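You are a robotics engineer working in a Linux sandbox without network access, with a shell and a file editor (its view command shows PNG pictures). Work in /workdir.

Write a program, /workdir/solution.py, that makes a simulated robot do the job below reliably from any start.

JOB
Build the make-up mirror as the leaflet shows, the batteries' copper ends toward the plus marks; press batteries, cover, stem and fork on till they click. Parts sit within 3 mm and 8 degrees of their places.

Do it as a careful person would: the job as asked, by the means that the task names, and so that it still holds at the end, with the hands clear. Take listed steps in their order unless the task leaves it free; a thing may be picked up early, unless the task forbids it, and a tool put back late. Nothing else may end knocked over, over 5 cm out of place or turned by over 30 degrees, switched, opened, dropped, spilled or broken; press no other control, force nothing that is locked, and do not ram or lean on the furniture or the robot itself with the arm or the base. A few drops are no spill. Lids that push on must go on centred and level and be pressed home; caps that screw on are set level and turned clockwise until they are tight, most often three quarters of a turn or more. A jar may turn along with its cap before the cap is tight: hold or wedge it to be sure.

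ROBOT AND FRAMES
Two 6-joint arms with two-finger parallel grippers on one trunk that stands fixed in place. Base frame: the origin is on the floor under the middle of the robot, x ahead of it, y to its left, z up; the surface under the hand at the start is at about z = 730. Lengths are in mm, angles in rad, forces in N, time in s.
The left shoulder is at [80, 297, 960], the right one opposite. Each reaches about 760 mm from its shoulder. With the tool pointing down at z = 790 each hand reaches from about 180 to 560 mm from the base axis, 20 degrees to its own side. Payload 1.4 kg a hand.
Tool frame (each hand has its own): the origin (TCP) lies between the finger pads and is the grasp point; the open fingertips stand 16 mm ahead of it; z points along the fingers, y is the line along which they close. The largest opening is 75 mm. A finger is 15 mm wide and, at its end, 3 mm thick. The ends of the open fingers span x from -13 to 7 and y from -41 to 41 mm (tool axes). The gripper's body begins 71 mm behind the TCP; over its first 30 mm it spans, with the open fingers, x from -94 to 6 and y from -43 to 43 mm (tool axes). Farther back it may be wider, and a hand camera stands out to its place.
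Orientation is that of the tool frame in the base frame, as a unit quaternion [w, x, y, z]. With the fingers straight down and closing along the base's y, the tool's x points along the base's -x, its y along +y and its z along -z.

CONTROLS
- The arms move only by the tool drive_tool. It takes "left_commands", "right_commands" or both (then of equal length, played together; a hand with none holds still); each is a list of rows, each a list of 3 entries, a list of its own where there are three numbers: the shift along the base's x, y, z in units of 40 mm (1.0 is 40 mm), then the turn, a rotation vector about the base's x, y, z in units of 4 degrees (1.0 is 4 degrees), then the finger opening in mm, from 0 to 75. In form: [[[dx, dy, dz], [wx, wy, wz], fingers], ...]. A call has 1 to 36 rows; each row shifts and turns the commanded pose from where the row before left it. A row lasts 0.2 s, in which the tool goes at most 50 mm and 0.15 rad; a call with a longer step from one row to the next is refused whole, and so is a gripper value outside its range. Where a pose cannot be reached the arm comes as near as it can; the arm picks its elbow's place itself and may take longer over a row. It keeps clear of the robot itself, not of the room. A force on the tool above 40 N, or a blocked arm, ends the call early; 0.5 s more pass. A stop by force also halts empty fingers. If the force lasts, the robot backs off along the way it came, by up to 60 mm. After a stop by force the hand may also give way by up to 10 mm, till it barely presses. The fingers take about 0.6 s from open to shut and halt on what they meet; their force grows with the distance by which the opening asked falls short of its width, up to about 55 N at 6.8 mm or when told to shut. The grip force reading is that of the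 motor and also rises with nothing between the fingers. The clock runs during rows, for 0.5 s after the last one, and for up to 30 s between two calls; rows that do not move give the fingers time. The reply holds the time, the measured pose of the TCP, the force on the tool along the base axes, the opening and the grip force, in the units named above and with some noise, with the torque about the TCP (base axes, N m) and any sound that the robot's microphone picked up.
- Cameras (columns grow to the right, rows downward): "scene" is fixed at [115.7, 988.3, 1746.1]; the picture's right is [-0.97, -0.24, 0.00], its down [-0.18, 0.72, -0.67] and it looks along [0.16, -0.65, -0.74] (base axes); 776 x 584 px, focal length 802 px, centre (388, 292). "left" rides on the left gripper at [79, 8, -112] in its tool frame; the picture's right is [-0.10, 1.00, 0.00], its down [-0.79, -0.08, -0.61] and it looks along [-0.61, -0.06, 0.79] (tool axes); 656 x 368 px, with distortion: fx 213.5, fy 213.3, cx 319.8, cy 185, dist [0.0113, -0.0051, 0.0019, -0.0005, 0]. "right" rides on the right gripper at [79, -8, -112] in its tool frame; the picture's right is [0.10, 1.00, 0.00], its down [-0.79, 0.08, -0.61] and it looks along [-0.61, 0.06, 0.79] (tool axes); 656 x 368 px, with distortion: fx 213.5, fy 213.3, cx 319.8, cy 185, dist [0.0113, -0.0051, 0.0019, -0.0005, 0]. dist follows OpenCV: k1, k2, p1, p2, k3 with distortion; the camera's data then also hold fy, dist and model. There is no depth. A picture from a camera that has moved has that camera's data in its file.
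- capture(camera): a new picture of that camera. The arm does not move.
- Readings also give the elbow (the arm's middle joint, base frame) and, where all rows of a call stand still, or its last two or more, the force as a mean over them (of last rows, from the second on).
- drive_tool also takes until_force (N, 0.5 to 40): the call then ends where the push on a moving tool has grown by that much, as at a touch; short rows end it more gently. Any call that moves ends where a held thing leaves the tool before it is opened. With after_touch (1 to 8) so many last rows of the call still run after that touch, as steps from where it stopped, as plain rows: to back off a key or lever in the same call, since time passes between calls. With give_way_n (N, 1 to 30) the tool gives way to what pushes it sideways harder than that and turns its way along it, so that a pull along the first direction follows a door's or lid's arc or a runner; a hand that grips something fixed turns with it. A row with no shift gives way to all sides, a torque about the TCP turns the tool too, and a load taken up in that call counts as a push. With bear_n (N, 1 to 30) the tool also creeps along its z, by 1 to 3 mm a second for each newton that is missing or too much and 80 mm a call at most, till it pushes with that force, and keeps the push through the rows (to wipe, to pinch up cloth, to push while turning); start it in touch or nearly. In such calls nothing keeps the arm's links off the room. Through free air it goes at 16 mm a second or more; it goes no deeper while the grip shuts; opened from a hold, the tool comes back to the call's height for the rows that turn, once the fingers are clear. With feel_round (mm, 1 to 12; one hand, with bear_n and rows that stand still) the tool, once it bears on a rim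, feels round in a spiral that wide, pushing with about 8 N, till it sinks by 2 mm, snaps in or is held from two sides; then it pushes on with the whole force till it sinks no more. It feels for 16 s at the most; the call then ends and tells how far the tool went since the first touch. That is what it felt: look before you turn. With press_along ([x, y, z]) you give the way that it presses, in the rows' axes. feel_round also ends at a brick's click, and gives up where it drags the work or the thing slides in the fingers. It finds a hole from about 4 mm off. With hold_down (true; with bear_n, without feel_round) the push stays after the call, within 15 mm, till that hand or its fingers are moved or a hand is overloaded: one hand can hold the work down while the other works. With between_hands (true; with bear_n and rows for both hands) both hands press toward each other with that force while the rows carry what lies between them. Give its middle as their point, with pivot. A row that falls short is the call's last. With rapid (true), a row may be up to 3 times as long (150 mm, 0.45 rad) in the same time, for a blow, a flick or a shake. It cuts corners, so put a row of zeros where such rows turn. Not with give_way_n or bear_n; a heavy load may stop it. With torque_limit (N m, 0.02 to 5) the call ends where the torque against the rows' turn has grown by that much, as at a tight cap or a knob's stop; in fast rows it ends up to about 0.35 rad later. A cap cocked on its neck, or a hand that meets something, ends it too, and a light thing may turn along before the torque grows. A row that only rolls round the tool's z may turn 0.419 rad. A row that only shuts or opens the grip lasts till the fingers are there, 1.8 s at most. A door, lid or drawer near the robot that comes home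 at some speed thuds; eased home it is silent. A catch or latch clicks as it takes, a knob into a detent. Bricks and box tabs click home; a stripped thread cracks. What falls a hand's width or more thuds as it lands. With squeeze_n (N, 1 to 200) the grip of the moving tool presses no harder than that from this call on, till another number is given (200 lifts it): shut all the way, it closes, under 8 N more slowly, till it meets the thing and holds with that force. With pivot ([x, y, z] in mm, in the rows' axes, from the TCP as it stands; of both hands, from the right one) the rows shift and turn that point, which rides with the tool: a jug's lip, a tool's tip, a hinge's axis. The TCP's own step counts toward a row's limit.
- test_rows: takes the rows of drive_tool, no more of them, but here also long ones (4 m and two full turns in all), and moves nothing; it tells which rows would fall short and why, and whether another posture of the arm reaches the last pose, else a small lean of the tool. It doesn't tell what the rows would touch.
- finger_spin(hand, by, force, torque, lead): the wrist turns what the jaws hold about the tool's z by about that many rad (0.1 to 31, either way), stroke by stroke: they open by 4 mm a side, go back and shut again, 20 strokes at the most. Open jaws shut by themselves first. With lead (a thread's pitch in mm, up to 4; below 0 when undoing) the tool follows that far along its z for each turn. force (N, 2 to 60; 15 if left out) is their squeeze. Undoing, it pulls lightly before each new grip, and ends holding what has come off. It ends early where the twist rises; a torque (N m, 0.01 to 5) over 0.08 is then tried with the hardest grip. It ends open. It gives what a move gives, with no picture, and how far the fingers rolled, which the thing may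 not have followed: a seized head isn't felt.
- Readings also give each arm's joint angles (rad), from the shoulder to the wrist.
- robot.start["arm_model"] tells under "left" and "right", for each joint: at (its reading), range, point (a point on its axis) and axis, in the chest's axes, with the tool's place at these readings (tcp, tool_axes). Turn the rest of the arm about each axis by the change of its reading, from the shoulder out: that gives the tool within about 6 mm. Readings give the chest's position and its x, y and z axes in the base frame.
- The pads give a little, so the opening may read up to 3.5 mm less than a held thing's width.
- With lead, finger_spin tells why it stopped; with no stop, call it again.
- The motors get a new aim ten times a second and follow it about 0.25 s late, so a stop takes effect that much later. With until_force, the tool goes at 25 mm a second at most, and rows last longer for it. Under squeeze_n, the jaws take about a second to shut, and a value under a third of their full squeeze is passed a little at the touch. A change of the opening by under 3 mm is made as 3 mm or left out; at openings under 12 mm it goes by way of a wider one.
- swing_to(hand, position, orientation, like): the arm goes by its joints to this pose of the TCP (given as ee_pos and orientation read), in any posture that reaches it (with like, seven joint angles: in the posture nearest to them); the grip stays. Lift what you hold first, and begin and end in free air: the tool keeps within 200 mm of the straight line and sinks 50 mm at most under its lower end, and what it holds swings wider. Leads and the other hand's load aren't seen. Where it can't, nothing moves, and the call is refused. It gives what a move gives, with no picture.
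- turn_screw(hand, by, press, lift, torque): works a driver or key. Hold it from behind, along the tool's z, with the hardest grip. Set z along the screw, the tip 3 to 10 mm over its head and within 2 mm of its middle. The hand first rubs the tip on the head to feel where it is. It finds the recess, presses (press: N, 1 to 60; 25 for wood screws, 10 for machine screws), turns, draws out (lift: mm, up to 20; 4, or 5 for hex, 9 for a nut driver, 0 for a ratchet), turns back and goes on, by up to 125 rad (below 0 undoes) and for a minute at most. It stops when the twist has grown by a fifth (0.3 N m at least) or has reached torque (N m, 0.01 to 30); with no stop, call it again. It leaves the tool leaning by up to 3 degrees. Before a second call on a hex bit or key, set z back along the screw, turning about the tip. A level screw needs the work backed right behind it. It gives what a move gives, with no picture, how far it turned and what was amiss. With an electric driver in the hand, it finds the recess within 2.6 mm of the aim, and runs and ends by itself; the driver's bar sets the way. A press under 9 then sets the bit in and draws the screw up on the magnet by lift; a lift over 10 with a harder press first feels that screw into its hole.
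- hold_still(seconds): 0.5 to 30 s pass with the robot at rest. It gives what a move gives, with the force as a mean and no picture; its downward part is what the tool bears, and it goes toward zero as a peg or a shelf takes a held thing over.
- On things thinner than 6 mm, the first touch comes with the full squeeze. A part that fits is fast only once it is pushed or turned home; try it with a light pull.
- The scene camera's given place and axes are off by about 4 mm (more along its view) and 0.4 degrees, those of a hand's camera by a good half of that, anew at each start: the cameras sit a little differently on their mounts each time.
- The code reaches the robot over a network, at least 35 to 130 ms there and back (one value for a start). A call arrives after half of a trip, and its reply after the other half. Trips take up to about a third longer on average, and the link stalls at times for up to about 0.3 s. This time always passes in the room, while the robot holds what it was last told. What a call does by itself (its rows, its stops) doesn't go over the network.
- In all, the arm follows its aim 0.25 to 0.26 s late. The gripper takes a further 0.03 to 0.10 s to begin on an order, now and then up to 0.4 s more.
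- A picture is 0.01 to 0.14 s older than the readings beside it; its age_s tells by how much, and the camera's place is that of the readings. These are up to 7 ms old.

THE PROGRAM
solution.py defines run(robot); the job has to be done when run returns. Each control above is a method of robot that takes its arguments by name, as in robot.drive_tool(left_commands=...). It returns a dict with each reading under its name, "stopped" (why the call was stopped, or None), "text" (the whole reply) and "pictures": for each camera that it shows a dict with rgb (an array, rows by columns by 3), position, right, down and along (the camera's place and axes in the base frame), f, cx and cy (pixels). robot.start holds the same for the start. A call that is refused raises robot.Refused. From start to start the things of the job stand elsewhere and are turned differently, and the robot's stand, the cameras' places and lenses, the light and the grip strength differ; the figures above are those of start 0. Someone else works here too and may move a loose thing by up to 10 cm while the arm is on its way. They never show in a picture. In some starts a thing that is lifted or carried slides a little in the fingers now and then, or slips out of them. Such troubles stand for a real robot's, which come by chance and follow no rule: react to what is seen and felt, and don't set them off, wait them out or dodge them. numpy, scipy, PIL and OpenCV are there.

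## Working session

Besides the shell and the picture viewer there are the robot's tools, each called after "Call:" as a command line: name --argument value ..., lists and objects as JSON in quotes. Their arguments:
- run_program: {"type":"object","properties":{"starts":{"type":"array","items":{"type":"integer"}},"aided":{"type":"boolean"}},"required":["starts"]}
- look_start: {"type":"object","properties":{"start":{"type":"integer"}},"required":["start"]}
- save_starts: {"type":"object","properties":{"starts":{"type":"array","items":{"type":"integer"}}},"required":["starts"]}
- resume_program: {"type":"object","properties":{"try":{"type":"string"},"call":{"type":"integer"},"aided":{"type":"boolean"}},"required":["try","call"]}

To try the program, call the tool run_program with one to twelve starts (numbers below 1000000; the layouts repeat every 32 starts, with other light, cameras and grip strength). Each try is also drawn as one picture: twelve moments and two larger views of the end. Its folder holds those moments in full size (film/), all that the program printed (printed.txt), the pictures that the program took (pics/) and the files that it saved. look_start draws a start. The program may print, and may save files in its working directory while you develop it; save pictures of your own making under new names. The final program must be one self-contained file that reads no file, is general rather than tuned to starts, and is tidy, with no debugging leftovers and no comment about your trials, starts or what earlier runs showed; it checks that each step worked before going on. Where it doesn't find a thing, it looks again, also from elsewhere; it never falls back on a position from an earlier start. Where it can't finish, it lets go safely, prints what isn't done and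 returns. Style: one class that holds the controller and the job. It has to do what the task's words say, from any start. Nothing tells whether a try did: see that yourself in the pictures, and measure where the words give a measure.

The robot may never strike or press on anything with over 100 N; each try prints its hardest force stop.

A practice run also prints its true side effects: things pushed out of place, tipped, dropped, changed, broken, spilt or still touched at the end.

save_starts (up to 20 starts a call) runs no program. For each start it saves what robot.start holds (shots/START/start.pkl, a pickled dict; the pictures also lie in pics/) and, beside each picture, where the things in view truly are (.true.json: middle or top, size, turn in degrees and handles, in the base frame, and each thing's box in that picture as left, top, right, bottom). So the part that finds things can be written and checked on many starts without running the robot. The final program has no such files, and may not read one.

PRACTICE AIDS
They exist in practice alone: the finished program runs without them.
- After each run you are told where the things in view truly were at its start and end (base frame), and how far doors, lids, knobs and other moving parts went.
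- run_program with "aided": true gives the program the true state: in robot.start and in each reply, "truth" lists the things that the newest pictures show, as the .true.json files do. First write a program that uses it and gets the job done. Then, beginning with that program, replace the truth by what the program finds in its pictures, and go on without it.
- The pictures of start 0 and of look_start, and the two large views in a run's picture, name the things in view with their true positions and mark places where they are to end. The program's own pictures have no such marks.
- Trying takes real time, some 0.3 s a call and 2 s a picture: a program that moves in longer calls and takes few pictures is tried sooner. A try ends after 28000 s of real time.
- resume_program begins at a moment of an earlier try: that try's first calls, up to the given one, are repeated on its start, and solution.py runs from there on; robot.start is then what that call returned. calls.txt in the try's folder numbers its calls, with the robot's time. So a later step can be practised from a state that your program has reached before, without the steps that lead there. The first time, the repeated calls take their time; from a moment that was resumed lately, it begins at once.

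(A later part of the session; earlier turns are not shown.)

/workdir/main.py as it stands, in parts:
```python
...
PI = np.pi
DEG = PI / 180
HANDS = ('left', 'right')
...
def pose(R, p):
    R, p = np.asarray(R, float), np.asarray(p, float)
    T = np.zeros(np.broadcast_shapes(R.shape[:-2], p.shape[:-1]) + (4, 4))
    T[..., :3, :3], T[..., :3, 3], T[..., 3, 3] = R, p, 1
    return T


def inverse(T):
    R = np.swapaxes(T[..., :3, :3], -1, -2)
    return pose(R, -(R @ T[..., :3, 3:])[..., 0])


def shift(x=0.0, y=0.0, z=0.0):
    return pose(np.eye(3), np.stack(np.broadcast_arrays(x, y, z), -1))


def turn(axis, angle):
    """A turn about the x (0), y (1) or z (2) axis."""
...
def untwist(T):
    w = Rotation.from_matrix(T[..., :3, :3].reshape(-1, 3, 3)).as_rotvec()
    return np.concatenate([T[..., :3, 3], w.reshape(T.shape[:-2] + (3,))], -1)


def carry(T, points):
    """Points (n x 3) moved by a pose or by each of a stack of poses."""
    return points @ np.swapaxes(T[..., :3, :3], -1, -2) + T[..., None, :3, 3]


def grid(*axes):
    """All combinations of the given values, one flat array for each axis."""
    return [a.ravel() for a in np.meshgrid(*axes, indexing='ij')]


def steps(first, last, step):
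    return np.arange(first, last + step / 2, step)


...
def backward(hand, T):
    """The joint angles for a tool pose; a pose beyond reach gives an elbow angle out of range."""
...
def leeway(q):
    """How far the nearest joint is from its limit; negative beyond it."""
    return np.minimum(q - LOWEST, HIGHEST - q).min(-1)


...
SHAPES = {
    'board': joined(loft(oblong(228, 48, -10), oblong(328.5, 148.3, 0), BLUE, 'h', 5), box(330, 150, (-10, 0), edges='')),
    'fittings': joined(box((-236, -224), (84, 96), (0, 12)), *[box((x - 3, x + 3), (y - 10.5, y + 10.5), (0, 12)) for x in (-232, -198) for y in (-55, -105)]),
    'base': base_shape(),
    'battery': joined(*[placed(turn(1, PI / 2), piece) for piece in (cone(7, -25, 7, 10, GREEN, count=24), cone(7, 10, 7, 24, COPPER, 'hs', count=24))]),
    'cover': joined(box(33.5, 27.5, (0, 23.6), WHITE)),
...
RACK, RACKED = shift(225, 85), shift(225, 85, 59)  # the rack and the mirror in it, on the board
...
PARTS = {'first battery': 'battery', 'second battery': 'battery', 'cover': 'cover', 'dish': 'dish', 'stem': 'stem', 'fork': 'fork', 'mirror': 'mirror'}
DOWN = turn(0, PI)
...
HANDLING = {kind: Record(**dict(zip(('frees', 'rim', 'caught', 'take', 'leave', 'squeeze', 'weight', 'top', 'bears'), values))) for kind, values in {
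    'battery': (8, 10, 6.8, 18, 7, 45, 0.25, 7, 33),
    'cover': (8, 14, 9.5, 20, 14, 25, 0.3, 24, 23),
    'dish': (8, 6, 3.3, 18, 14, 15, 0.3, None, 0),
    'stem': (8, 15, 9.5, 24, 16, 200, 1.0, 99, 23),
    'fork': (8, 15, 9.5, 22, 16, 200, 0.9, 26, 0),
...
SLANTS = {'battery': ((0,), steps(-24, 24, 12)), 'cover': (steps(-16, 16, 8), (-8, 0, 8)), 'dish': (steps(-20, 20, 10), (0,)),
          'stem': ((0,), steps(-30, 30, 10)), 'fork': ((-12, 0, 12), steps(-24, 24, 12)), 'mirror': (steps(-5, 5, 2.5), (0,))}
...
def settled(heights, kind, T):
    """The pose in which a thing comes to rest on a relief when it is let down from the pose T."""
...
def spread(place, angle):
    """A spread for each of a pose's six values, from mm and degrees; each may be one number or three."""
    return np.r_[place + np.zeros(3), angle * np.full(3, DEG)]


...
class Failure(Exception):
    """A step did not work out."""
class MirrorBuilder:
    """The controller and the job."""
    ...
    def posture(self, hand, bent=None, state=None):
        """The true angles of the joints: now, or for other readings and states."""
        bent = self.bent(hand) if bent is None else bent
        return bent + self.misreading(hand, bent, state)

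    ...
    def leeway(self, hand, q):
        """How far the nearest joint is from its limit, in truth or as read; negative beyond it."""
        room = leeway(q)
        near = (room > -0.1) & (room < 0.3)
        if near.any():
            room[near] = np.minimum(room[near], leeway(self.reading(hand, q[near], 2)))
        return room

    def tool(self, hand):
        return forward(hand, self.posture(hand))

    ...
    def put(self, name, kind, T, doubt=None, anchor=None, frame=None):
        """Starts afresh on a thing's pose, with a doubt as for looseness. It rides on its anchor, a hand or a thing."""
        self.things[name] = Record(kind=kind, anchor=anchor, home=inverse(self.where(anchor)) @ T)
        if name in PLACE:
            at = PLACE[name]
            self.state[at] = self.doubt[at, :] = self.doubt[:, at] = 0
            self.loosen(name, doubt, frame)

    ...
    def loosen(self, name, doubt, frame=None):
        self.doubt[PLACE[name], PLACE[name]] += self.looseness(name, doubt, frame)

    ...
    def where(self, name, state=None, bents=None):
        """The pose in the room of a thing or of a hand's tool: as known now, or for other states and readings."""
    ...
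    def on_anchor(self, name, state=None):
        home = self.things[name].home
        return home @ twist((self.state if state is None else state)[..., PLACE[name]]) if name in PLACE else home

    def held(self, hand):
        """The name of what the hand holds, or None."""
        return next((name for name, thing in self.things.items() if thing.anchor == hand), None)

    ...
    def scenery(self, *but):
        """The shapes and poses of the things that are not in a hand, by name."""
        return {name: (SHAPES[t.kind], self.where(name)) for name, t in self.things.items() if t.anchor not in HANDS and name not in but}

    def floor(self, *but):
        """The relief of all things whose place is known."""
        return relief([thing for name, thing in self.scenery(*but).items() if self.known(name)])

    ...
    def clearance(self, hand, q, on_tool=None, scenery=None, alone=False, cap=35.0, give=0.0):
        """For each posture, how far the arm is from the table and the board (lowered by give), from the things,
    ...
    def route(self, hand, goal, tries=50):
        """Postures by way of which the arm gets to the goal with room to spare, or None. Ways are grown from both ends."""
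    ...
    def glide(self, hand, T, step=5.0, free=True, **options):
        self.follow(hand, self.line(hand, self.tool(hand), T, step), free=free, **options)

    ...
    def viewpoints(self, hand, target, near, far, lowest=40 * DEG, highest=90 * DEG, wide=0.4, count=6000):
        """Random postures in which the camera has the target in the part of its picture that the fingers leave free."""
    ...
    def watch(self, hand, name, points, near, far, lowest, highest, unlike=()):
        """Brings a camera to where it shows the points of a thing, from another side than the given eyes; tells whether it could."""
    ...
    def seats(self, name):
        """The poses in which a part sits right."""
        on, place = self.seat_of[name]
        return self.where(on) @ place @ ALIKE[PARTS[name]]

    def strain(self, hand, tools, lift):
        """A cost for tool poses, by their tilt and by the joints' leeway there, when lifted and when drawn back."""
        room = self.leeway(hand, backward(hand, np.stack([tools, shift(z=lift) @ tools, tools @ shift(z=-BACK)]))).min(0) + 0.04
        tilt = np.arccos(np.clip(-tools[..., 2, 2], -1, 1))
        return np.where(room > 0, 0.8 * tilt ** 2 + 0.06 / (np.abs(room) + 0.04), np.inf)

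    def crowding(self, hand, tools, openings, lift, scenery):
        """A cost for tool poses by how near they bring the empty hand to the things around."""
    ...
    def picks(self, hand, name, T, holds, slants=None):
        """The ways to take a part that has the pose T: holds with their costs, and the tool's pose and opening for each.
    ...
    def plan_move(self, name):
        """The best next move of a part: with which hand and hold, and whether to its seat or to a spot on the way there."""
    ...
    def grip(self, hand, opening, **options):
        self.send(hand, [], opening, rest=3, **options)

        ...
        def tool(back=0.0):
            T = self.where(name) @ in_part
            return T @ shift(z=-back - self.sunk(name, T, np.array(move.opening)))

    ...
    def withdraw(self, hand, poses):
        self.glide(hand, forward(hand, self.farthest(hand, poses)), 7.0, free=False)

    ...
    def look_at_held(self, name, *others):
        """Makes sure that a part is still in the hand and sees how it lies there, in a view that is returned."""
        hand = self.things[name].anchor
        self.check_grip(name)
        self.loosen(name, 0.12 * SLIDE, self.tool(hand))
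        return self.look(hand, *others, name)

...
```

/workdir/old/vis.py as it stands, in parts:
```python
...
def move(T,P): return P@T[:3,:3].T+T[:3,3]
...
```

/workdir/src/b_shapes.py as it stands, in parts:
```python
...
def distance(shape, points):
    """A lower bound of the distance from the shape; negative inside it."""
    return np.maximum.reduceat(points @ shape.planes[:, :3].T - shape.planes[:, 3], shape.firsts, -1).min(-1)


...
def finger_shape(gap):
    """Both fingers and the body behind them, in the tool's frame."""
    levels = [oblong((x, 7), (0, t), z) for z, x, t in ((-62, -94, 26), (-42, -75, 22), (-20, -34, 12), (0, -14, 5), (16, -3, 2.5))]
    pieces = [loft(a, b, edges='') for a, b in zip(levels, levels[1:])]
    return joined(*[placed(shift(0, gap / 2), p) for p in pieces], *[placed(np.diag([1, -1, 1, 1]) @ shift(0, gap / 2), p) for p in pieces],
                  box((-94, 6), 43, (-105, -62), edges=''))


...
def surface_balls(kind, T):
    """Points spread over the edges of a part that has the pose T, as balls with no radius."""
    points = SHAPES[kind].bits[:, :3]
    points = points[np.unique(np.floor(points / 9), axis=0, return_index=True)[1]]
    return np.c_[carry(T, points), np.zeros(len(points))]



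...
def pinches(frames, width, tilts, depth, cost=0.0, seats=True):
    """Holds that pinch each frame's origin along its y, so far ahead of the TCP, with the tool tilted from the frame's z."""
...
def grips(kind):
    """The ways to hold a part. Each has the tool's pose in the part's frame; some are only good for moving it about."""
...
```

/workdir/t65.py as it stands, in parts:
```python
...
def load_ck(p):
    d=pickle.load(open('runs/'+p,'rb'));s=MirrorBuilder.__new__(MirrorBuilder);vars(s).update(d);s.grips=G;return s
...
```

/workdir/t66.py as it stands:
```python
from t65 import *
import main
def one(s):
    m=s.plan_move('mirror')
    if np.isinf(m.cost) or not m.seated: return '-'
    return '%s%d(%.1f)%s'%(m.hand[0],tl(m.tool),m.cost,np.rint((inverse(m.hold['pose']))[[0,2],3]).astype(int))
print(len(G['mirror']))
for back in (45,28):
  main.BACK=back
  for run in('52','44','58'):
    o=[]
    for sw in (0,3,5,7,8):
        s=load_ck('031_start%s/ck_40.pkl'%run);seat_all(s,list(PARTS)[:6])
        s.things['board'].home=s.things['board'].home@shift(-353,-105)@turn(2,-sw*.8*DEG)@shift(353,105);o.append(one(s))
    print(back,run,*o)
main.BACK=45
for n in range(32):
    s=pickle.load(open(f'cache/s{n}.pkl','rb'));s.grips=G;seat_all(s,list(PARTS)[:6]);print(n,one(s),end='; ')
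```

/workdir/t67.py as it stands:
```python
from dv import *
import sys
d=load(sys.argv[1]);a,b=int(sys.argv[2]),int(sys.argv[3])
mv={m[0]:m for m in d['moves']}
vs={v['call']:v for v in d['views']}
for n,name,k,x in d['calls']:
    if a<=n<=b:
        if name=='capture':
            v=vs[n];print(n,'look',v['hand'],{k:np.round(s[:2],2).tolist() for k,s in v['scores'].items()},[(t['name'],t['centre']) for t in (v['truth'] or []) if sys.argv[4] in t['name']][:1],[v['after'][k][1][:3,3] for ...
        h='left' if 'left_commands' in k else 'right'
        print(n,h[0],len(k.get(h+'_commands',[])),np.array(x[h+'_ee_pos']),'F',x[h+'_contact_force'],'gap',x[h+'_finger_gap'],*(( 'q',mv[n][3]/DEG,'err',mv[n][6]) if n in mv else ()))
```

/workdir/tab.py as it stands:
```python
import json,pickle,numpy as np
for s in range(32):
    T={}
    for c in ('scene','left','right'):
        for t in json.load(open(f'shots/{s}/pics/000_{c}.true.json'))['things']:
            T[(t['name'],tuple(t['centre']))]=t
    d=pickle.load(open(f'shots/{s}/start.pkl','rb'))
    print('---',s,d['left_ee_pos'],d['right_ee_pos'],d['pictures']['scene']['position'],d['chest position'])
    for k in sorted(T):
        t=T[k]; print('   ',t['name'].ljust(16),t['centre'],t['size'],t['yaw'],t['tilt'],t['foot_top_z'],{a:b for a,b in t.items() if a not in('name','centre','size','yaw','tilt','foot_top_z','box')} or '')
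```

```bash
cd /workdir && ./ed <<'EOF'
@@ b_shapes
[[[[         around, aside, out = grid( ... END
        around, aside = grid(steps(-90, 90, 6), steps(-30, 30, 15))
        holds = [pinches(turn(1, around * DEG) @ shift(aside, 0, np.sqrt(55 ** 2 - aside ** 2) - lap / 2) @ DOWN, 14, (0,), 16 - lap / 2,
                         (aside / 50) ** 2 + 20 / lap - 0.35) for lap in (26, 40, 56)]
        points = np.vstack([points] + [SHAPES['fork'].bits[:, :3] - (x, 0, 83) for x in (-3, 3)])
    holds = np.concatenate(holds)
    hands = {width: finger_shape(width + 1.5) for width in np.unique(holds['width'])}
    return holds[[kind == 'dish' or distance(hands[h['width']], carry(inverse(h['pose']), points)).min() > 0 for h in holds]]
]]]]
<<<<
    quarter = turn(2, PI / 2)
====
    quarter, points = turn(2, PI / 2), SHAPES[kind].bits[::3, :3]
>>>>
<<<<
# The mirror can only tilt on its pins, and these jam in their slots at 7 degrees.
====
# For the mirror it is about its pins, which jam in their slots from 7 degrees on, and about the vertical.
>>>>
<<<<
'mirror': (steps(-5, 5, 2.5), (0,))}
====
'mirror': ((-4.5, 0, 4.5), steps(-24, 24, 4))}
>>>>
@@ f_plan
<<<<
        tools = T @ holds['pose'][:, None] @ shift(z=depths) @ turn(0, roll * DEG) @ turn(2, yaw * DEG) @ shift(z=-depths)
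        if kind == 'mirror':
            tools = T @ turn(0, roll * DEG - np.arctan2(*T[2, 1:3])) @ holds['pose'][:, None]
====
        pinched = holds['pose'][:, None] @ shift(z=depths)
        if kind == 'mirror':
            pinched = pose((turn(2, yaw * DEG) @ pinched)[..., :3, :3], pinched[..., :3, 3])
            tools = T @ turn(0, roll * DEG - np.arctan2(*T[2, 1:3])) @ pinched @ shift(z=-depths)
        else:
            tools = T @ pinched @ turn(0, roll * DEG) @ turn(2, yaw * DEG) @ shift(z=-depths)
>>>>
EOF
sed -i "s/return '%s%d(%.1f)%s'%(m.hand\[0\],tl(m.tool),m.cost,/return '%s%d\/s%d(%.1f)%s'%(m.hand[0],tl(m.tool),norm(untwist(inverse(s.where('mirror')@m.hold['pose'])@m.tool)[3:])\/DEG,m.cost,/; s/for back in (45,28)/for back in (45,)/" t66.py
export OMP_NUM_THREADS=1 OPENBLAS_NUM_THREADS=1; time python t66.py
```

```text
512
45 52 - r72/s20(7.3)[15 29] r49/s16(4.1)[ 0 45] r43/s12(3.2)[ 0 45] r36/s9(2.6)[ 0 31]
45 44 r67/s20(6.9)[ 0 31] r36/s9(2.9)[ 0 31] r24/s4(1.8)[ 0 15] r18/s0(1.8)[15 13] r30/s0(1.5)[-15  13]
45 58 r72/s8(5.5)[15 13] r66/s0(5.6)[30  6] r54/s0(3.5)[-15  13] r48/s0(3.1)[-15  13] r48/s0(2.8)[-15  13]
0 r36/s0(1.7)[-15  13]; 1 r18/s0(1.1)[ 0 15]; 2 r24/s0(0.7)[ 0 15]; 3 r24/s0(1.3)[-30   6]; 4 r48/s0(3.2)[-15  13]; 5 r24/s4(1.7)[ 0 15]; 6 r24/s0(1.4)[ 0 15]; 7 r24/s6(2.0)[ 0 15]; 8 r42/s0(2.3)[-15  13]; 9 r18/s0(0.8)[-15  13]; 10 r24/s0(1.0)[-15  13]; 11 r18/s0(0.6)[ 0 15]; 12 r55/s16(6.4)[-15  13]; 13 r42/s0(2.2)[-15  13]; 14 r24/s0(0.7)[ 0 15]; 15 r36/s0(1.8)[-15  13]; 16 r23/s0(1.6)[-30   6]; 17 r18/s0(0.7)[ 0 15]; 18 r37/s12(3.3)[ 0 31]; 19 r29/s0(1.6)[-30   6]; 20 -; 21 r24/s0(0.9)[ 0 15]; 22 r24/s0(0.9)[-15  13]; 23 r18/s0(0.6)[ 0 15]; 24 r49/s16(5.7)[-15  13]; 25 r42/s0(2.5)[-15  13]; 26 r72/s7(5.5)[15 13]; 27 r18/s0(0.6)[ 0 15]; 28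 r30/s0(1.6)[-30   6]; 29 r18/s0(0.8)[-15  13]; 30 r24/s0(0.8)[-15  13]; 31 l41/s0(2.5)[-15  29]; 
real	0m35.682s
user	0m32.575s
sys	0m3.063s
```

```bash
cd /workdir && ./ed <<'EOF'
@@ b_shapes
<<<<
(aside / 50) ** 2 + 20 / lap - 0.35) for lap in (26, 40, 56)]
====
(aside / 50) ** 2 + (34 - lap) / 30) for lap in (22, 34)]
>>>>
<<<<
MOST_DRAWN = 32.0
====
MOST_DRAWN = 32.0
LOOSE_GRIP = 14
>>>>
@@ f_plan
<<<<
        costs = costs + 0.1 * shy + 
====
        costs = costs + (kind == 'mirror') * (yaw / 11) ** 2 + 0.1 * shy + 
>>>>
<<<<
self.plan_move('mirror').cost + 2.5 + 0.1 * swing
====
self.plan_move('mirror').cost + 1.2 + 0.2 * swing
>>>>
@@ h_job
<<<<
in_rack and move.cost > 5 and
====
in_rack and move.cost > 3.5 and
>>>>
@@ d_motion
<<<<
        """Sends these angles to the motors, one set a row; tells whether all rows ran."""
        if opening is not None:
            self.opening[hand] = float(np.clip(opening, 0, 75))
        rows = []
        for goal in list(orders) + [None] * rest:
====
        """Sends these angles to the motors, one set a row, and on the way a new opening; tells whether all rows ran."""
        rows = []
        for k, goal in enumerate(list(orders) + [None] * rest):
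            if opening is not None and k >= len(orders) // 3:
                self.opening[hand] = float(np.clip(opening, 0, 75))
>>>>
@@ g_hand
<<<<
    def grasp(self, name, move):
====
    def grasp(self, name, move, squeeze):
>>>>
<<<<
        self.grip(hand, 0, squeeze_n=HANDLING[PARTS[name]].squeeze)
====
        self.grip(hand, 0, squeeze_n=squeeze)
>>>>
<<<<
        if not self.grasp(name, move):
            return
====
        squeeze, spare = (LOOSE_GRIP, 14) if kind == 'mirror' else (how.squeeze, 2.5)
        if not self.grasp(name, move, squeeze):
            return
>>>>
<<<<
< self.hold['width'] + 2.5:
====
< self.hold['width'] + spare:
>>>>
<<<<
        self.withdraw(hand, shift(z=how.frees + steps(0, 20, 5)) @ self.tool(hand))
        self.look_at_held(name)
====
        self.withdraw(hand, shift(z=how.frees + steps(0, 20, 5)) @ self.tool(hand))
        if kind == 'mirror':
            self.clear_rack(hand)
        self.look_at_held(name)

    def clear_rack(self, hand):
        """Checks that the loosely held mirror has come out of its rack, and only then grips it firmly."""
        self.loosen('mirror', spread((0, 0, 5), 0))
        self.look_at_held('mirror')
        if (self.where('mirror') - self.where('board') @ RACKED)[2, 3] < 14:
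            self.glide(hand, self.taken_at, free=False)
            self.let_go('mirror', 'board', spread(2, 4), self.where('board') @ RACKED)
            raise Failure('the mirror sticks in its rack')
        self.grip(hand, 0, squeeze_n=HANDLING['mirror'].squeeze)
>>>>
<<<<
opening=pick.openings[k])):
====
opening=pick.openings[k]), 40):
>>>>
<<<<
        pick = self.picks('right', 'mirror', self.where('mirror'), self.grips['mirror'], (steps(-32, 32, 4), (-6, 0, 6)))
====
        holds = pinches(shift(z=47) @ DOWN, 14, steps(-30, 30, 15), 6)
        pick = self.picks('right', 'mirror', self.where('mirror'), holds, (steps(-32, 32, 4), (0,)))
>>>>
<<<<
    def let_go(self, name, anchor, doubt):
        hand, kind, T = self.things[name].anchor, PARTS[name], self.where(name)
        self.put(name, kind, settled(self.floor(), kind, T) if anchor == 'board' and kind != 'mirror' else T, doubt, anchor)
====
    def let_go(self, name, anchor, doubt, T):
        """Opens the fingers and draws them back from a part that is then taken to have the pose T."""
        hand, kind = self.things[name].anchor, PARTS[name]
        self.put(name, kind, T, doubt, anchor)
>>>>
<<<<
        self.let_go(name, 'board', spread((2, 2, 1), 3))
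====
        T = self.where(name)
        self.let_go(name, 'board', spread((2, 2, 1), 3), T if name == 'mirror' else settled(self.floor(), PARTS[name], T))
>>>>
<<<<
self.seat_of[name][0], spread(1, 1.5))
====
self.seat_of[name][0], spread(1, 1.5), self.where(name))
>>>>
@@ f_plan
<<<<
        if kind == 'mirror':
            pinched
====
        if slants is SLANTS['mirror']:
            pinched
>>>>
<<<<
        slants = (*slants, (0, 2.5)) if slants else ((0,),) * 3
        roll, yaw, shy, more = grid(*slants, HANDLING
====
        roll, yaw, shy, more = grid(*(slants or (0, 0)), (0, 2.5) if slants else 0, HANDLING
>>>>
EOF
cat > t68.py <<'EOF'
from t65 import *
s=load_ck('034_start84/ck_348.pkl');s.done.discard('dish')
print({h:(s.posture(h)/DEG,s.clearance(h,s.posture(h)[None]),s.opening[h]) for h in HANDS})
points=surface_balls('dish',s.where('dish'))[:,:3]
def reach(h,q,o=None,t=50):
    w=s.route(h,q,t);print(h,q/DEG,w is not None);return w is not None
s.reach=reach
for k in range(3): print(s.watch('right','dish',points[::1+len(points)//30],160,280,20*DEG,70*DEG,[]))
EOF
export OMP_NUM_THREADS=1 OPENBLAS_NUM_THREADS=1; python t66.py; ls runs/034_start84/ck_3*; python t68.py; python t67.py 034_start84 342 358 'earring dish'
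```

```text
370
45 52 - r72/s20(10.3)[15 35] r49/s16(6.0)[ 0 49] r42/s9(3.6)[-15  35] r36/s9(3.0)[ 0 37]
45 44 r55/s20(9.6)[-15  49] r36/s9(3.6)[-15  35] r30/s6(2.0)[15 35] r24/s0(2.5)[ 0 37] r24/s0(1.6)[15 35]
45 58 r66/s9(6.0)[ 0 37] r60/s4(4.2)[ 0 37] r54/s0(3.5)[-15  35] r48/s0(3.0)[-15  35] r48/s0(2.8)[-15  35]
0 l36/s0(1.8)[-15  35]; 1 r24/s0(1.6)[-15  35]; 2 r24/s0(0.8)[-15  35]; 3 r30/s0(1.6)[-15  35]; 4 r48/s0(3.3)[-15  35]; 5 r30/s6(2.0)[15 35]; 6 r30/s0(3.0)[-30  28]; 7 r30/s9(3.0)[15 35]; 8 r42/s0(2.4)[-15  35]; 9 r18/s0(1.0)[15 35]; 10 r24/s0(1.4)[-30  28]; 11 r24/s0(0.8)[ 0 37]; 12 r55/s20(9.2)[-15  49]; 13 r42/s0(2.3)[-15  35]; 14 r24/s0(0.8)[ 0 37]; 15 r36/s0(2.0)[-15  35]; 16 r30/s4(2.6)[-30  28]; 17 r18/s0(0.7)[ 0 37]; 18 r37/s12(4.7)[ 0 37]; 19 r29/s0(1.8)[-30  28]; 20 -; 21 r24/s0(1.7)[-15  35]; 22 r24/s0(1.1)[-30  28]; 23 r24/s0(0.8)[ 0 37]; 24 r67/s20(11.2)[ 0 37]; 25 r42/s0(3.2)[-15  35]; 26 r66/s9(5.9)[ 0 37]; 27 r24/s0(0.7)[ 0 37]; 28 r36/s0(1.8)[-15  35]; 29 r18/s0(0.9)[15 35]; 30 r24/s0(0.9)[-15  35]; 31 l41/s0(2.2)[-15  35]; runs/034_start84/ck_305.pkl
runs/034_start84/ck_314.pkl
runs/034_start84/ck_315.pkl
runs/034_start84/ck_321.pkl
runs/034_start84/ck_330.pkl
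runs/034_start84/ck_343.pkl
runs/034_start84/ck_348.pkl
runs/034_start84/ck_354.pkl
{'left': (array([42.98, -9.9 , 98.63, 69.74,  0.14, -0.04]), array([35.]), 0.0), 'right': (array([ 34.3 ,  41.52,  52.  ,  42.4 , -14.04, -66.36]), array([35.]), 0.0)}
right [ 10.98  51.28  70.56  51.68   2.11 -59.  ] False
right [  9.24  46.91  78.41  40.16   9.09 -49.23] False
right [  5.84  46.89  87.65  13.05  30.46 -73.98] True
True
right [  5.9   48.74  82.88  47.9   14.53 -77.07] False
right [  8.87  42.67  91.97  20.09  12.55 -48.51] False
right [  4.72  54.84  70.68  53.89  23.51 -66.85] False
right [ 14.24  35.44  94.13  23.34 -11.14 -36.86] True
True
right [ 12.02  45.93  80.59  52.58   2.11 -86.45] False
right [  8.93  50.2   80.1   54.3   13.25 -80.33] False
right [ 12.51  53.19  63.35  69.49   0.31 -65.58] False
right [ 10.47  51.13  63.55  61.3   -3.15 -43.25] False
False
342 r 8 [ 527.   -84.5 1022.3] F [-0.3, 0.2, -1.0] gap 32.6 q [   9.49   42.46   52.62   72.8    38.61 -107.08] err [ 0.33 -0.6   2.42]
343 look right {'board': [0.48, 124.25], 'base': [0.8, 78.29], 'fork': [0.29, 162.98], 'mirror': [0.35, 244.99]} [('earring dish', [528.0, -91.0, 774.0])] [array([530.97, -89.7 , 762.46])]
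344 l 28 [ 254.9  487.7 1047.5] F [0.2, 0.2, -0.9] gap 0.0 q [43.12 -9.93 98.68 69.43  0.27 -0.14] err [2.05 4.06 1.  ]
345 r 15 [ 604.2  -68.9 1004.4] F [-0.6, 0.6, 0.0] gap 0.0 q [  6.89  53.93  58.44  14.97  63.87 -83.22] err [-0.98  1.8   1.05]
346 look right {'board': [0.51, 97.95], 'base': [0.87, 148.9], 'stem': [0.2, 50.29], 'fork': [0.36, 329.35], 'mirror': [0.39, 321.23]} [('earring dish', [528.0, -91.0, 774.0])] [array([530.98, -90.23, 762.53])]
347 r 17 [ 559.1   31.8 1007.1] F [-4.0, -2.1, -2.1] gap 0.0 q [ 34.4   41.41  52.04  42.34 -14.04 -66.08] err [-1.88  1.57 -1.1 ]
348 look right {'board': [0.4, 32.61], 'base': [0.46, 70.43], 'stem': [0.19, 58.79], 'fork': [0.38, 385.64], 'mirror': [0.49, 393.56]} [('earring dish', [528.0, -91.0, 774.0])] [array([531.09, -90.07, 762.53])]
349 r 19 [ 491.3 -136.7  890. ] F [-0.4, -0.5, 1.3] gap 0.0 q [  9.57  34.05  85.68  40.39  21.42 -44.28] err [-0.3  -0.31  0.06]
350 look right {'board': [0.42, 73.34], 'base': [0.5, 279.41]} [('earring dish', [528.0, -91.0, 774.0])] [array([530.78, -89.97, 762.53])]
351 r 19 [ 554.8 -214.3  877.5] F [-3.7, 1.1, 0.3] gap 0.0 q [  -7.92   56.98   64.34   64.86   49.16 -107.29] err [-1.14  1.39  1.24]
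352 look right {'board': [0.43, 160.02], 'base': [0.69, 243.92]} [('earring dish', [528.0, -91.0, 774.0])] [array([530.58, -89.93, 762.51])]
353 r 22 [431.1 -68.3 882.4] F [-0.7, 0.1, 1.1] gap 0.0 q [ 30.62  21.17 103.29  35.41 -10.12 -98.02] err [-1.98  2.39  2.  ]
354 look right {'board': [0.67, 135.8], 'base': [0.54, 234.77]} [('earring dish', [528.0, -91.0, 774.0])] [array([530.3 , -89.54, 762.49])]
355 r 9 [ 469.5 -171.9  790.1] F [0.5, 1.0, 1.2] gap 0.0 q [ 16.79  30.63 112.59  15.   -12.17 -78.87] err [-3.54  2.49  1.48]
356 look right {'board': [0.45, 122.69], 'base': [0.56, 155.07], 'dish': [0.58, 141.89]} [('earring dish', [528.0, -91.0, 774.0])] [array([529.34, -89.04, 763.33])]
357 r 32 [ 579.2 -152.2  873.1] F [-2.3, -0.4, 0.9] gap 0.0 q [  4.97  36.25 101.29  -5.8   50.62  59.36] err [-0.63  1.41  2.67]
358 look right {'board': [0.47, 119.38], 'base': [0.57, 236.54], 'dish': [0.43, 117.28]} [('earring dish', [528.0, -91.0, 774.0])] [array([529.41, -88.92, 762.87])]
```

```bash
cd /workdir && cat > t69.py <<'EOF'
from t65 import *
import time
res=[]
for ck in ('034_start84/ck_348.pkl',sorted(glob.glob('runs/034_start102/ck_2*'))[-1][5:]):
  s=load_ck(ck);h='right'
  for dx in (0,-130):
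    s.things['board'].home=shift(dx)@s.things['board'].home;s.random=np.random.default_rng(1)
    Q=[]
    for name in('dish','mirror'):
        q,_=s.viewpoints(h,s.where(name)[:3,3],160,280,20*DEG,70*DEG,.65,12000);q=q[s.clearance(h,q[:400])>=25] if len(q)<=400 else q[:400][s.clearance(h,q[:400])>=25];Q.append(q[:15])
    for tries in (12,50):
        t=time.time();ok=0
        for a,b in zip(*Q):
            s.posture=lambda hh,bent=None,state=None,a=a:a if hh==h else MirrorBuilder.posture(s,hh,bent,state)
            ok+=s.route(h,b,tries) is not None
        print(ck,dx,tries,ok,len(Q[0]),len(Q[1]),'%.1f'%(time.time()-t))
EOF
export OMP_NUM_THREADS=1 OPENBLAS_NUM_THREADS=1; python t69.py
```

```text
034_start84/ck_348.pkl 0 12 13 15 15 2.2
034_start84/ck_348.pkl 0 50 15 15 15 3.1
034_start84/ck_348.pkl -130 12 11 15 15 4.4
034_start84/ck_348.pkl -130 50 15 15 15 5.5
034_start102/ck_281.pkl 0 12 14 15 15 2.5
034_start102/ck_281.pkl 0 50 15 15 15 5.3
034_start102/ck_281.pkl -130 12 9 15 15 4.4
034_start102/ck_281.pkl -130 50 15 15 15 7.7
```

```bash
cd /workdir && ./ed <<'EOF'
@@ e_look
<<<<
        return any(self.reach(hand, q[k], None if self.held(hand) else 0, 12) for k in order[np.argsort(cost[order])][:4])
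====
        return any(self.reach(hand, q[k], None if self.held(hand) else 0, tries)
                   for k, tries in zip(order[np.argsort(cost[order])], (12, 12, 50, 50)))
>>>>
@@ dev.py
<<<<
    def draw_board(s,swing):
====
    def best_swing(s,c):
        s.say=lambda *a:0
        try: return super().best_swing(c)
        finally: del s.say
    def draw_board(s,swing):
>>>>
<<<<
LIMIT=1700;
====
LIMIT=2400;
>>>>
EOF
```

```text
(no output)
```

Call:
run_program --starts '[140,114,96]' --aided true

```text
start 140: the program ran to its end; ended at 786 s after 381 calls; force stops 0; side effects: none; picture: runs/035_start140/film.png
truly, at the start (base frame, mm): earring dish middle [401.0, -348.0, 752.0], turned -70.0 degrees; round mirror middle [621.0, -259.0, 799.0], turned -87.0 degrees; battery middle [357.0, -3.0, 742.0], turned -148.0 degrees; battery middle [383.0, 107.0, 747.0], turned -164.0 degrees; battery cover middle [451.0, 273.0, 752.0], turned -108.0 degrees; mirror stem middle [556.0, -233.0, 754.0], turned 102.0 degrees; mirror fork middle [575.0, 210.0, 751.0], turned -67.0 degrees
truly, at the end (base frame, mm): earring dish middle [513.0, -115.0, 774.0], turned -84.0 degrees; round mirror middle [515.0, -50.0, 934.0], turned -92.0 degrees; mirror stem middle [515.0, -50.0, 812.0], turned -90.0 degrees; mirror fork middle [515.0, -50.0, 896.0], turned 88.0 degrees
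+Pfirs +Pseco -+Pcove +dish [159 stem slipped out of the fingers]~~[212 stem was missed by the fingers]+Pstem ~+Pfork D+mirr dish  real 1384 cpu 72

start 114: the program ran to its end; ended at 557 s after 274 calls; force stops 0; side effects: none; picture: runs/035_start114/film.png
truly, at the start (base frame, mm): earring dish middle [463.0, -310.0, 752.0], turned -105.0 degrees; round mirror middle [594.0, -254.0, 799.0], turned -86.0 degrees; battery middle [385.0, 65.0, 747.0], turned -163.0 degrees; battery middle [614.0, 209.0, 747.0], turned -127.0 degrees; battery cover middle [473.0, 130.0, 752.0], turned -160.0 degrees; mirror stem middle [356.0, -202.0, 750.0], turned -140.0 degrees; mirror fork middle [507.0, 258.0, 751.0], turned 23.0 degrees; blue work board middle [493.0, -35.0, 766.0], turned -86.0 degrees; mirror base middle [513.0, -34.0, 758.0], turned -86.0 degrees
truly, at the end (base frame, mm): earring dish middle [498.0, -107.0, 774.0], turned -95.0 degrees; round mirror middle [497.0, -42.0, 934.0], turned -89.0 degrees; battery cover middle [496.0, 21.0, 774.0], turned 91.0 degrees; mirror stem middle [497.0, -43.0, 812.0], turned 92.0 degrees; mirror fork middle [497.0, -43.0, 896.0], turned 91.0 degrees
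+Pfirs +Pseco -+Pcove +dish +Pstem +Pfork D+mirr dish  real 1049 cpu 61

start 96: the program ran to its end; ended at 762 s after 376 calls; force stops 0; side effects: none; picture: runs/035_start96/film.png
truly, at the start (base frame, mm): earring dish middle [373.0, -172.0, 752.0], turned 54.0 degrees; round mirror middle [502.0, -108.0, 799.0], turned -86.0 degrees; battery middle [230.0, 201.0, 737.0], turned -80.0 degrees; battery middle [381.0, 280.0, 747.0], turned 146.0 degrees; battery cover middle [557.0, 287.0, 749.0], turned 114.0 degrees; mirror stem middle [275.0, -112.0, 750.0], turned 122.0 degrees; mirror fork middle [483.0, 424.0, 749.0], turned 74.0 degrees; mirror base middle [422.0, 112.0, 758.0], turned -86.0 degrees; blue work board middle [402.0, 111.0, 766.0], turned -86.0 degrees
truly, at the end (base frame, mm): earring dish middle [426.0, 48.0, 774.0], turned -121.0 degrees; round mirror middle [423.0, 113.0, 934.0], turned -86.0 degrees; battery cover middle [419.0, 176.0, 774.0], turned 94.0 degrees; mirror stem middle [423.0, 112.0, 812.0], turned 93.0 degrees; mirror fork middle [423.0, 112.0, 896.0], turned 94.0 degrees
+Pfirs +Pseco +Pcove +[143 dish is not home][147 dish is not home][151 dish is not home]+dish ~~[202 stem slipped out of the fingers]+Pstem +Pfork [298 left arm was held up][300 mirror slipped out of the fingers][329 mirror cannot be moved by either hand]+mirr dish  real 1313 cpu 71
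```

```bash
cd /workdir; sed -n '/dish DONE/,/stem DONE/p' runs/035_start140/log.txt | head -24| cut -c1-200; grep drawn runs/035*/log.txt; echo; sed -n '/cover DONE/,$p' runs/035_start96/log.txt | cut -c1-200
```

```text
  152 dish DONE [ 0.2 -0.6  0.8 -0.1 -0.2 -0.1] t=302
  152 plan stem r w30 tilt 17 15 cost 6.3 spot
   159 TEXT ['stopped in row 6 (right hand): the held thing left the tool; the commanded pose is now the measured one']
  159 TROUBLE the stem slipped out of the fingers
  166 spot stem True [ 549.7 -242.9  754.3]
  166 plan stem r w18 tilt 32 30 cost 5.8 spot
  174 plan stem r w18 tilt False 30 cost 5.5 spot
  182 plan stem l w18 tilt 41 50 cost 3.0 seat
  196 plan stem l w18 tilt False 49 cost 4.2 spot
  204 plan stem r w12 tilt 30 30 cost 1.8 seat
  212 TROUBLE the stem was missed by the fingers
  221 spot stem True [464.7  10.7 786.2]
  221 plan stem r w12 tilt 30 29 cost 1.9 seat
  225 plan stem r w18 tilt 30 30 cost 1.9 seat
  248 peck True t0(-0.5 -0.1 23.1) (-0.9 1.6 14.0) j(1.2 -0.6 3.4) (0.9 0.5 1.9)
  254 press True 5 22N[-2.4  2.  -5.9]
  257 stem DONE  t=529
  380 dish DONE [ 0.3 -0.4  0.5 -0.1 -0.   0. ] t=780
runs/035_start114/log.txt:  240 drawn 3 [  7.1 -17.4   0.    0.    0.   -2.9]
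runs/035_start140/log.txt:  347 drawn 5 [  8.1 -29.3   0.    0.    0.   -4.7]

  116 cover DONE  t=212
  116 plan dish r w57 tilt 9 10 cost 0.3 seat
  134 peck True t3(-0.0 -0.1 13.6) (-0.6 -1.3 3.1) (0.0 -0.7 3.3)
  138 upset dish [-1.9  3.   0.2  6.9  3.4 -0.7] 0.67
  143 TROUBLE the dish is not home
  147 TROUBLE the dish is not home
  151 TROUBLE the dish is not home
  151 plan dish l w57 tilt 7 0 cost 0.3 seat
  167 peck True t0(0.1 -0.2 12.1) (-0.3 -0.5 1.8) (-1.0 0.1 1.8)
  175 dish DONE [-0.  -0.4  0.7  0.2 -0.1  0.1] t=327
  175 plan stem l w18 tilt 6 13 cost 4.8 spot
  183 plan stem l w18 tilt False 26 cost 5.7 spot
  191 plan stem r w18 tilt 43 50 cost 2.4 seat
  201 plan stem r w18 tilt False 49 cost 3.7 spot
   202 TEXT ['stopped in row 5 (right hand): the held thing left the tool; the commanded pose is now the measured one']
  202 TROUBLE the stem slipped out of the fingers
  209 spot stem True [315.2 161.7 755. ]
  209 plan stem r w18 tilt 42 50 cost 2.3 seat
  235 peck True t4(0.7 1.9 19.8) (0.6 1.4 14.4) j(-0.6 -0.8 5.9) (-0.6 0.2 1.6)
  240 press True 4 18N[-1.2  2.9 -3. ]
  243 stem DONE  t=473
  243 plan fork l w10 tilt 18 79 cost 6.0 seat
  252 upset fork [ -0.3 -10.3   0.3  -5.6   0.5  -0.6] 0.55
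  269 peck True t4(1.5 -0.1 18.3) (-0.2 2.2 13.4) j(-0.1 0.2 1.1) (0.1 1.0 1.5)
  287 press True 3 15N[-0.8 -0.7 -1.3]
  289 fork DONE  t=576
  289 plan mirror l w14 tilt 35 36 cost 1.8 seat
  293 upset mirror [-1.3 -1.1  2.   1.  -0.2  0.3] 0.37
   297 TEXT ["left hand out of reach, approached as far as the arm can: row 1 (row 1: the arm can't take that pose from this posture; short by 8.0 mm and 0.017 rad)"]
  298 TROUBLE the left arm was held up
   300 TEXT ['stopped in row 7 (left hand): the held thing left the tool; the commanded pose is now the measured one']
  300 TROUBLE the mirror slipped out of the fingers
  307 spot mirror True [ 503.7 -110.4  803.1]
  307 plan mirror r w14 tilt 37 35 cost 1.8 seat
  329 TROUBLE the mirror cannot be moved by either hand
  335 spot mirror True [ 506.9 -103.5  814.4]
  335 plan mirror l w14 tilt 41 48 cost 2.7 seat
  362 peck True t4(-2.9 3.1 27.3) (-1.1 0.5 11.9) (-1.7 1.2 0.5)
  371 upset mirror [-0.1 -0.8 -0.8 -0.7  0.5 -0.9] 0.55
  371 mirror DONE [-0.8  0.4  0.3  0.3 -0.4 -0.1] t=742
  375 dish DONE [-0.1 -0.4  0.7  0.1 -0.1  0.1] t=755
```

View /workdir/runs/035_start96/film.png

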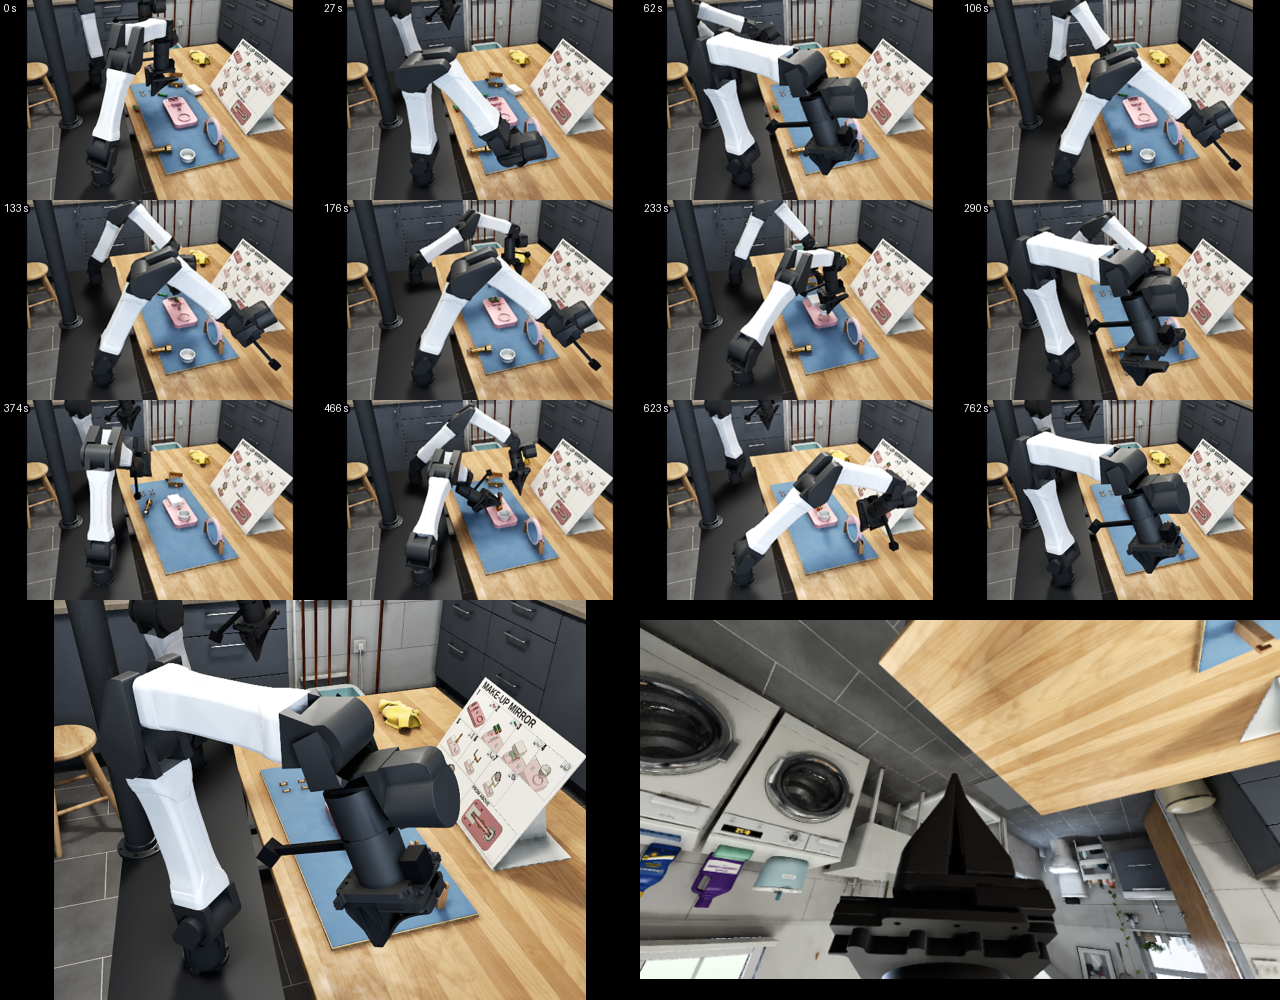

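```bash
cd /workdir && python t67.py 035_start96 290 320 'round mirror' | cut -c1-190; cat > t70.py <<'EOF'
from t65 import *
def why(ck,name):
    s=load_ck(ck);h=s.things[name].anchor;how=HANDLING[PARTS[name]]
    print(ck,name,h,'in hand vs plan',untwist(s.on_anchor(name)@s.hold['pose'])/spread(1,1))
    for lab,hold in(('plan',s.hold['pose']),('now',inverse(s.on_anchor(name)))):
        tools=s.seats(name)@hold;q=backward(h,np.stack([tools,shift(z=how.rim+HOVER)@tools,tools@shift(z=-BACK)]));lw=s.leeway(h,q);k=np.argmax(lw.min(0))
        print(' ',lab,'leeway',lw[:,k],q[np.argmin(lw[:,k]),k]/DEG,'strain',s.strain(h,shift(z=2.5)@tools,how.rim+HOVER)[k],'crowd',s.crowding(h,shift(z=2.5)@tools[k:k+1],np.array([s.hold['width']+how.leave]),how.rim+HOVER,s.scenery(name)))
if __name__=='__main__':
    for a in sys.argv[1:]: why(*a.split(':'))
EOF
python t70.py 035_start96/ck_201.pkl:stem 035_start140/ck_196.pkl:stem 035_start96/$(cd runs/035_start96; ls ck_31*):mirror
```

```text
290 l 21 [500.2 -37.1 865.7] F [-0.3, 0.4, 1.7] gap 36.1 q [-33.78  58.14  45.65  54.72 -24.09 -42.18] err [-0.34 -1.3  -5.04]
291 look left {'board': [0.78, 108.91], 'mirror': [0.41, 108.92]} [('round mirror', [502.0, -108.0, 799.0])] [array([ 501.83, -111.12,  799.27])]
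292 l 9 [498.1 -65.8 835.8] F [0.1, 0.2, 0.4] gap 36.1 q [-36.52  65.85  37.59  54.94 -22.73 -40.38] err [-3.94 -4.67 -3.29]
293 look left {'board': [0.76, 112.64], 'mirror': [0.37, 136.72]} [('round mirror', [502.0, -108.0, 799.0])] [array([ 501.06, -110.5 ,  801.24])]
294 l 6 [499.2 -59.3 840.7] F [4.4, -2.4, 0.0] gap 36.1 q [-35.91  63.08  42.23  52.22 -22.55 -40.44] err [ 0.04  0.83 -0.93]
295 l 6 [503.9 -75.3 832.8] F [1.7, -0.7, -0.3] gap 36.1 q [-36.96  66.24  38.08  51.19 -22.06 -39.27] err [ 3.94 -0.96 11.75]
296 l 3 [500.7 -76.5 832.5] F [-3.0, 2.1, 0.6] gap 15.2
297 l 6 [497.8 -79.4 848.2] F [-3.2, 1.4, -1.6] gap 14.5
298 r 0 [ 252.5 -482.4 1046.2] F [0.9, -1.7, 1.1] gap 0.0
299 l 2 [495.8 -76.8 842.4] F [2.5, -1.3, 1.3] gap 13.8 q [-37.53  70.69  26.66  60.99 -21.9  -38.61] err [ 0.73  1.37 -3.03]
300 l 29 [518.9 -25.4 928.1] F [2.7, -1.0, 0.0] gap 0.0
301 l 28 [ 249.   481.5 1044.4] F [1.4, 0.6, 1.3] gap 0.0 q [ 44.28 -12.02 100.39  68.61  -0.53  -0.93] err [-3.99  3.36  1.9 ]
302 r 20 [457.7 -70.7 882.1] F [-0.5, -0.4, 0.7] gap 0.0 q [ 21.31  25.54 101.62  28.55   6.57 -75.12] err [ 3.26 -7.52 -2.43]
303 look right {'board': [0.71, 85.0], 'base': [0.88, 66.82]} [('round mirror', [503.0, -102.0, 806.0])] [array([519.97, -59.92, 786.93])]
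304 r 17 [ 532.8 -204.4  844.5] F [-1.7, 0.3, 0.5] gap 0.0 q [ -7.98  51.99  84.75  40.16  53.09 -99.92] err [ 5.54 -2.57 -1.65]
305 look right {'board': [0.78, 171.45], 'base': [0.58, 146.69]} [('round mirror', [503.0, -102.0, 806.0])] [array([519.96, -59.92, 786.93])]
306 r 15 [546.3 -15.9 907.1] F [-0.4, -1.0, -1.2] gap 0.0 q [  25.74   47.25   59.64   52.42   -2.23 -100.21] err [ 6.24 -4.2  -1.51]
307 look right {'board': [0.78, 105.53], 'base': [0.91, 69.14]} [('round mirror', [503.0, -102.0, 806.0])] [array([519.88, -59.96, 786.93])]
308 r 32 [ 510.4 -183.1  870.9] F [-3.8, -1.0, -0.4] gap 36.1 q [ 5.41 48.92 61.6  70.96 38.08 87.54] err [ 3.4  -6.16 -1.64]
309 look right {'board': [0.72, 140.15], 'base': [0.6, 67.22], 'mirror': [0.42, 196.27]} [('round mirror', [503.0, -102.0, 806.0])] [array([ 501.98, -110.32,  803.34])]
310 r 10 [ 508.9 -156.2  840. ] F [0.3, -0.3, 0.3] gap 36.1 q [ 8.73 52.69 61.64 67.08 37.86 85.64] err [ 5.1  -4.9   0.22]
311 look right {'board': [0.77, 119.87], 'base': [0.49, 46.24], 'mirror': [0.4, 237.99]} [('round mirror', [503.0, -102.0, 806.0])] [array([ 500.64, -107.67,  803.53])]
312 r 3 [ 509.3 -151.3  843.4] F [1.9, 0.8, 0.0] gap 36.1 q [ 8.95 52.76 61.55 67.24 38.71 86.16] err [ 4.55 -2.65  2.15]
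313 r 2 [ 510.2 -151.7  856.2] F [-3.6, 1.0, -0.2] gap 36.1 q [ 8.92 52.74 58.42 70.72 38.76 86.76] err [ 6.03 -1.73 14.24]
314 r 2 [ 506.5 -152.8  836.8] F [-3.2, 1.1, -0.9] gap 36.1 q [ 8.71 55.78 57.56 71.61 39.32 88.43] err [ 1.86 -1.18 -3.36]
315 r 2 [ 512.1 -150.9  853.6] F [-1.1, -0.5, 0.2] gap 36.1 q [ 9.06 55.8  53.47 74.68 38.57 88.55] err [ 6.75 -1.48 11.22]
316 r 2 [ 504.9 -153.4  837.8] F [-1.7, 0.2, -0.6] gap 36.1 q [ 8.69 59.69 50.08 78.54 39.24 89.73] err [ 0.67 -2.35 -0.98]
317 r 7 [ 507.1 -137.5  826.7] F [3.2, -0.5, -0.9] gap 36.1 q [10.55 53.6  63.81 63.16 39.   85.5 ] err [ 5.85 -3.46  4.74]
318 r 3 [ 502.9 -138.1  826.9] F [0.9, 0.2, 0.9] gap 14.0
319 r 8 [ 507.7 -140.4  873.2] F [1.6, 0.7, -2.6] gap 13.8 q [10.33 52.79 54.87 74.34 38.81 86.26] err [ 4.79 -1.67  1.55]
320 look right {'board': [0.77, 127.58], 'base': [0.68, 66.27], 'mirror': [0.3, 199.9]} [('round mirror', [503.0, -102.0, 851.0])] [array([ 504.47, -108.09,  850.8 ])]
035_start96/ck_201.pkl stem right in hand vs plan [ 0.68 -1.23  0.69 -6.58  0.62  5.6 ]
  plan leeway [0.13 0.13 0.24] [  31.17   63.53   62.6    44.93   49.41 -101.7 ] strain 0.8903695072594349 crowd [0.]
  now leeway [ 0.08  0.03 -0.28] [ 27.3   84.11  13.76  87.83  49.13 -82.46] strain inf crowd [0.]
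035_start140/ck_196.pkl stem left in hand vs plan [  5.96   2.07   0.81  17.     0.76 -14.24]
  plan leeway [0.04 0.04 0.1 ] [-19.53  72.69  45.05  47.98 -48.45 108.79] strain 1.119425712994621 crowd [0.16]
  now leeway [-0.28 -0.28 -0.28] [-19.1   88.42  13.76  89.66 -48.18  74.5 ] strain inf crowd [2.8]ls: cannot access 'ck_31*': No such file or directory
Traceback (most recent call last):
  File "/workdir/t70.py", line 9, in <module>
    for a in sys.argv[1:]: why(*a.split(':'))
                           ~~~^^^^^^^^^^^^^^^
  File "/workdir/t70.py", line 3, in why
    s=load_ck(ck);h=s.things[name].anchor;how=HANDLING[PARTS[name]]
  File "/workdir/t65.py", line 5, in load_ck
    d=pickle.load(open('runs/'+p,'rb'));s=MirrorBuilder.__new__(MirrorBuilder);vars(s).update(d);s.grips=G;return s
                  ~~~~^^^^^^^^^^^^^^^^
IsADirectoryError: [Errno 21] Is a directory: 'runs/035_start96/'
```

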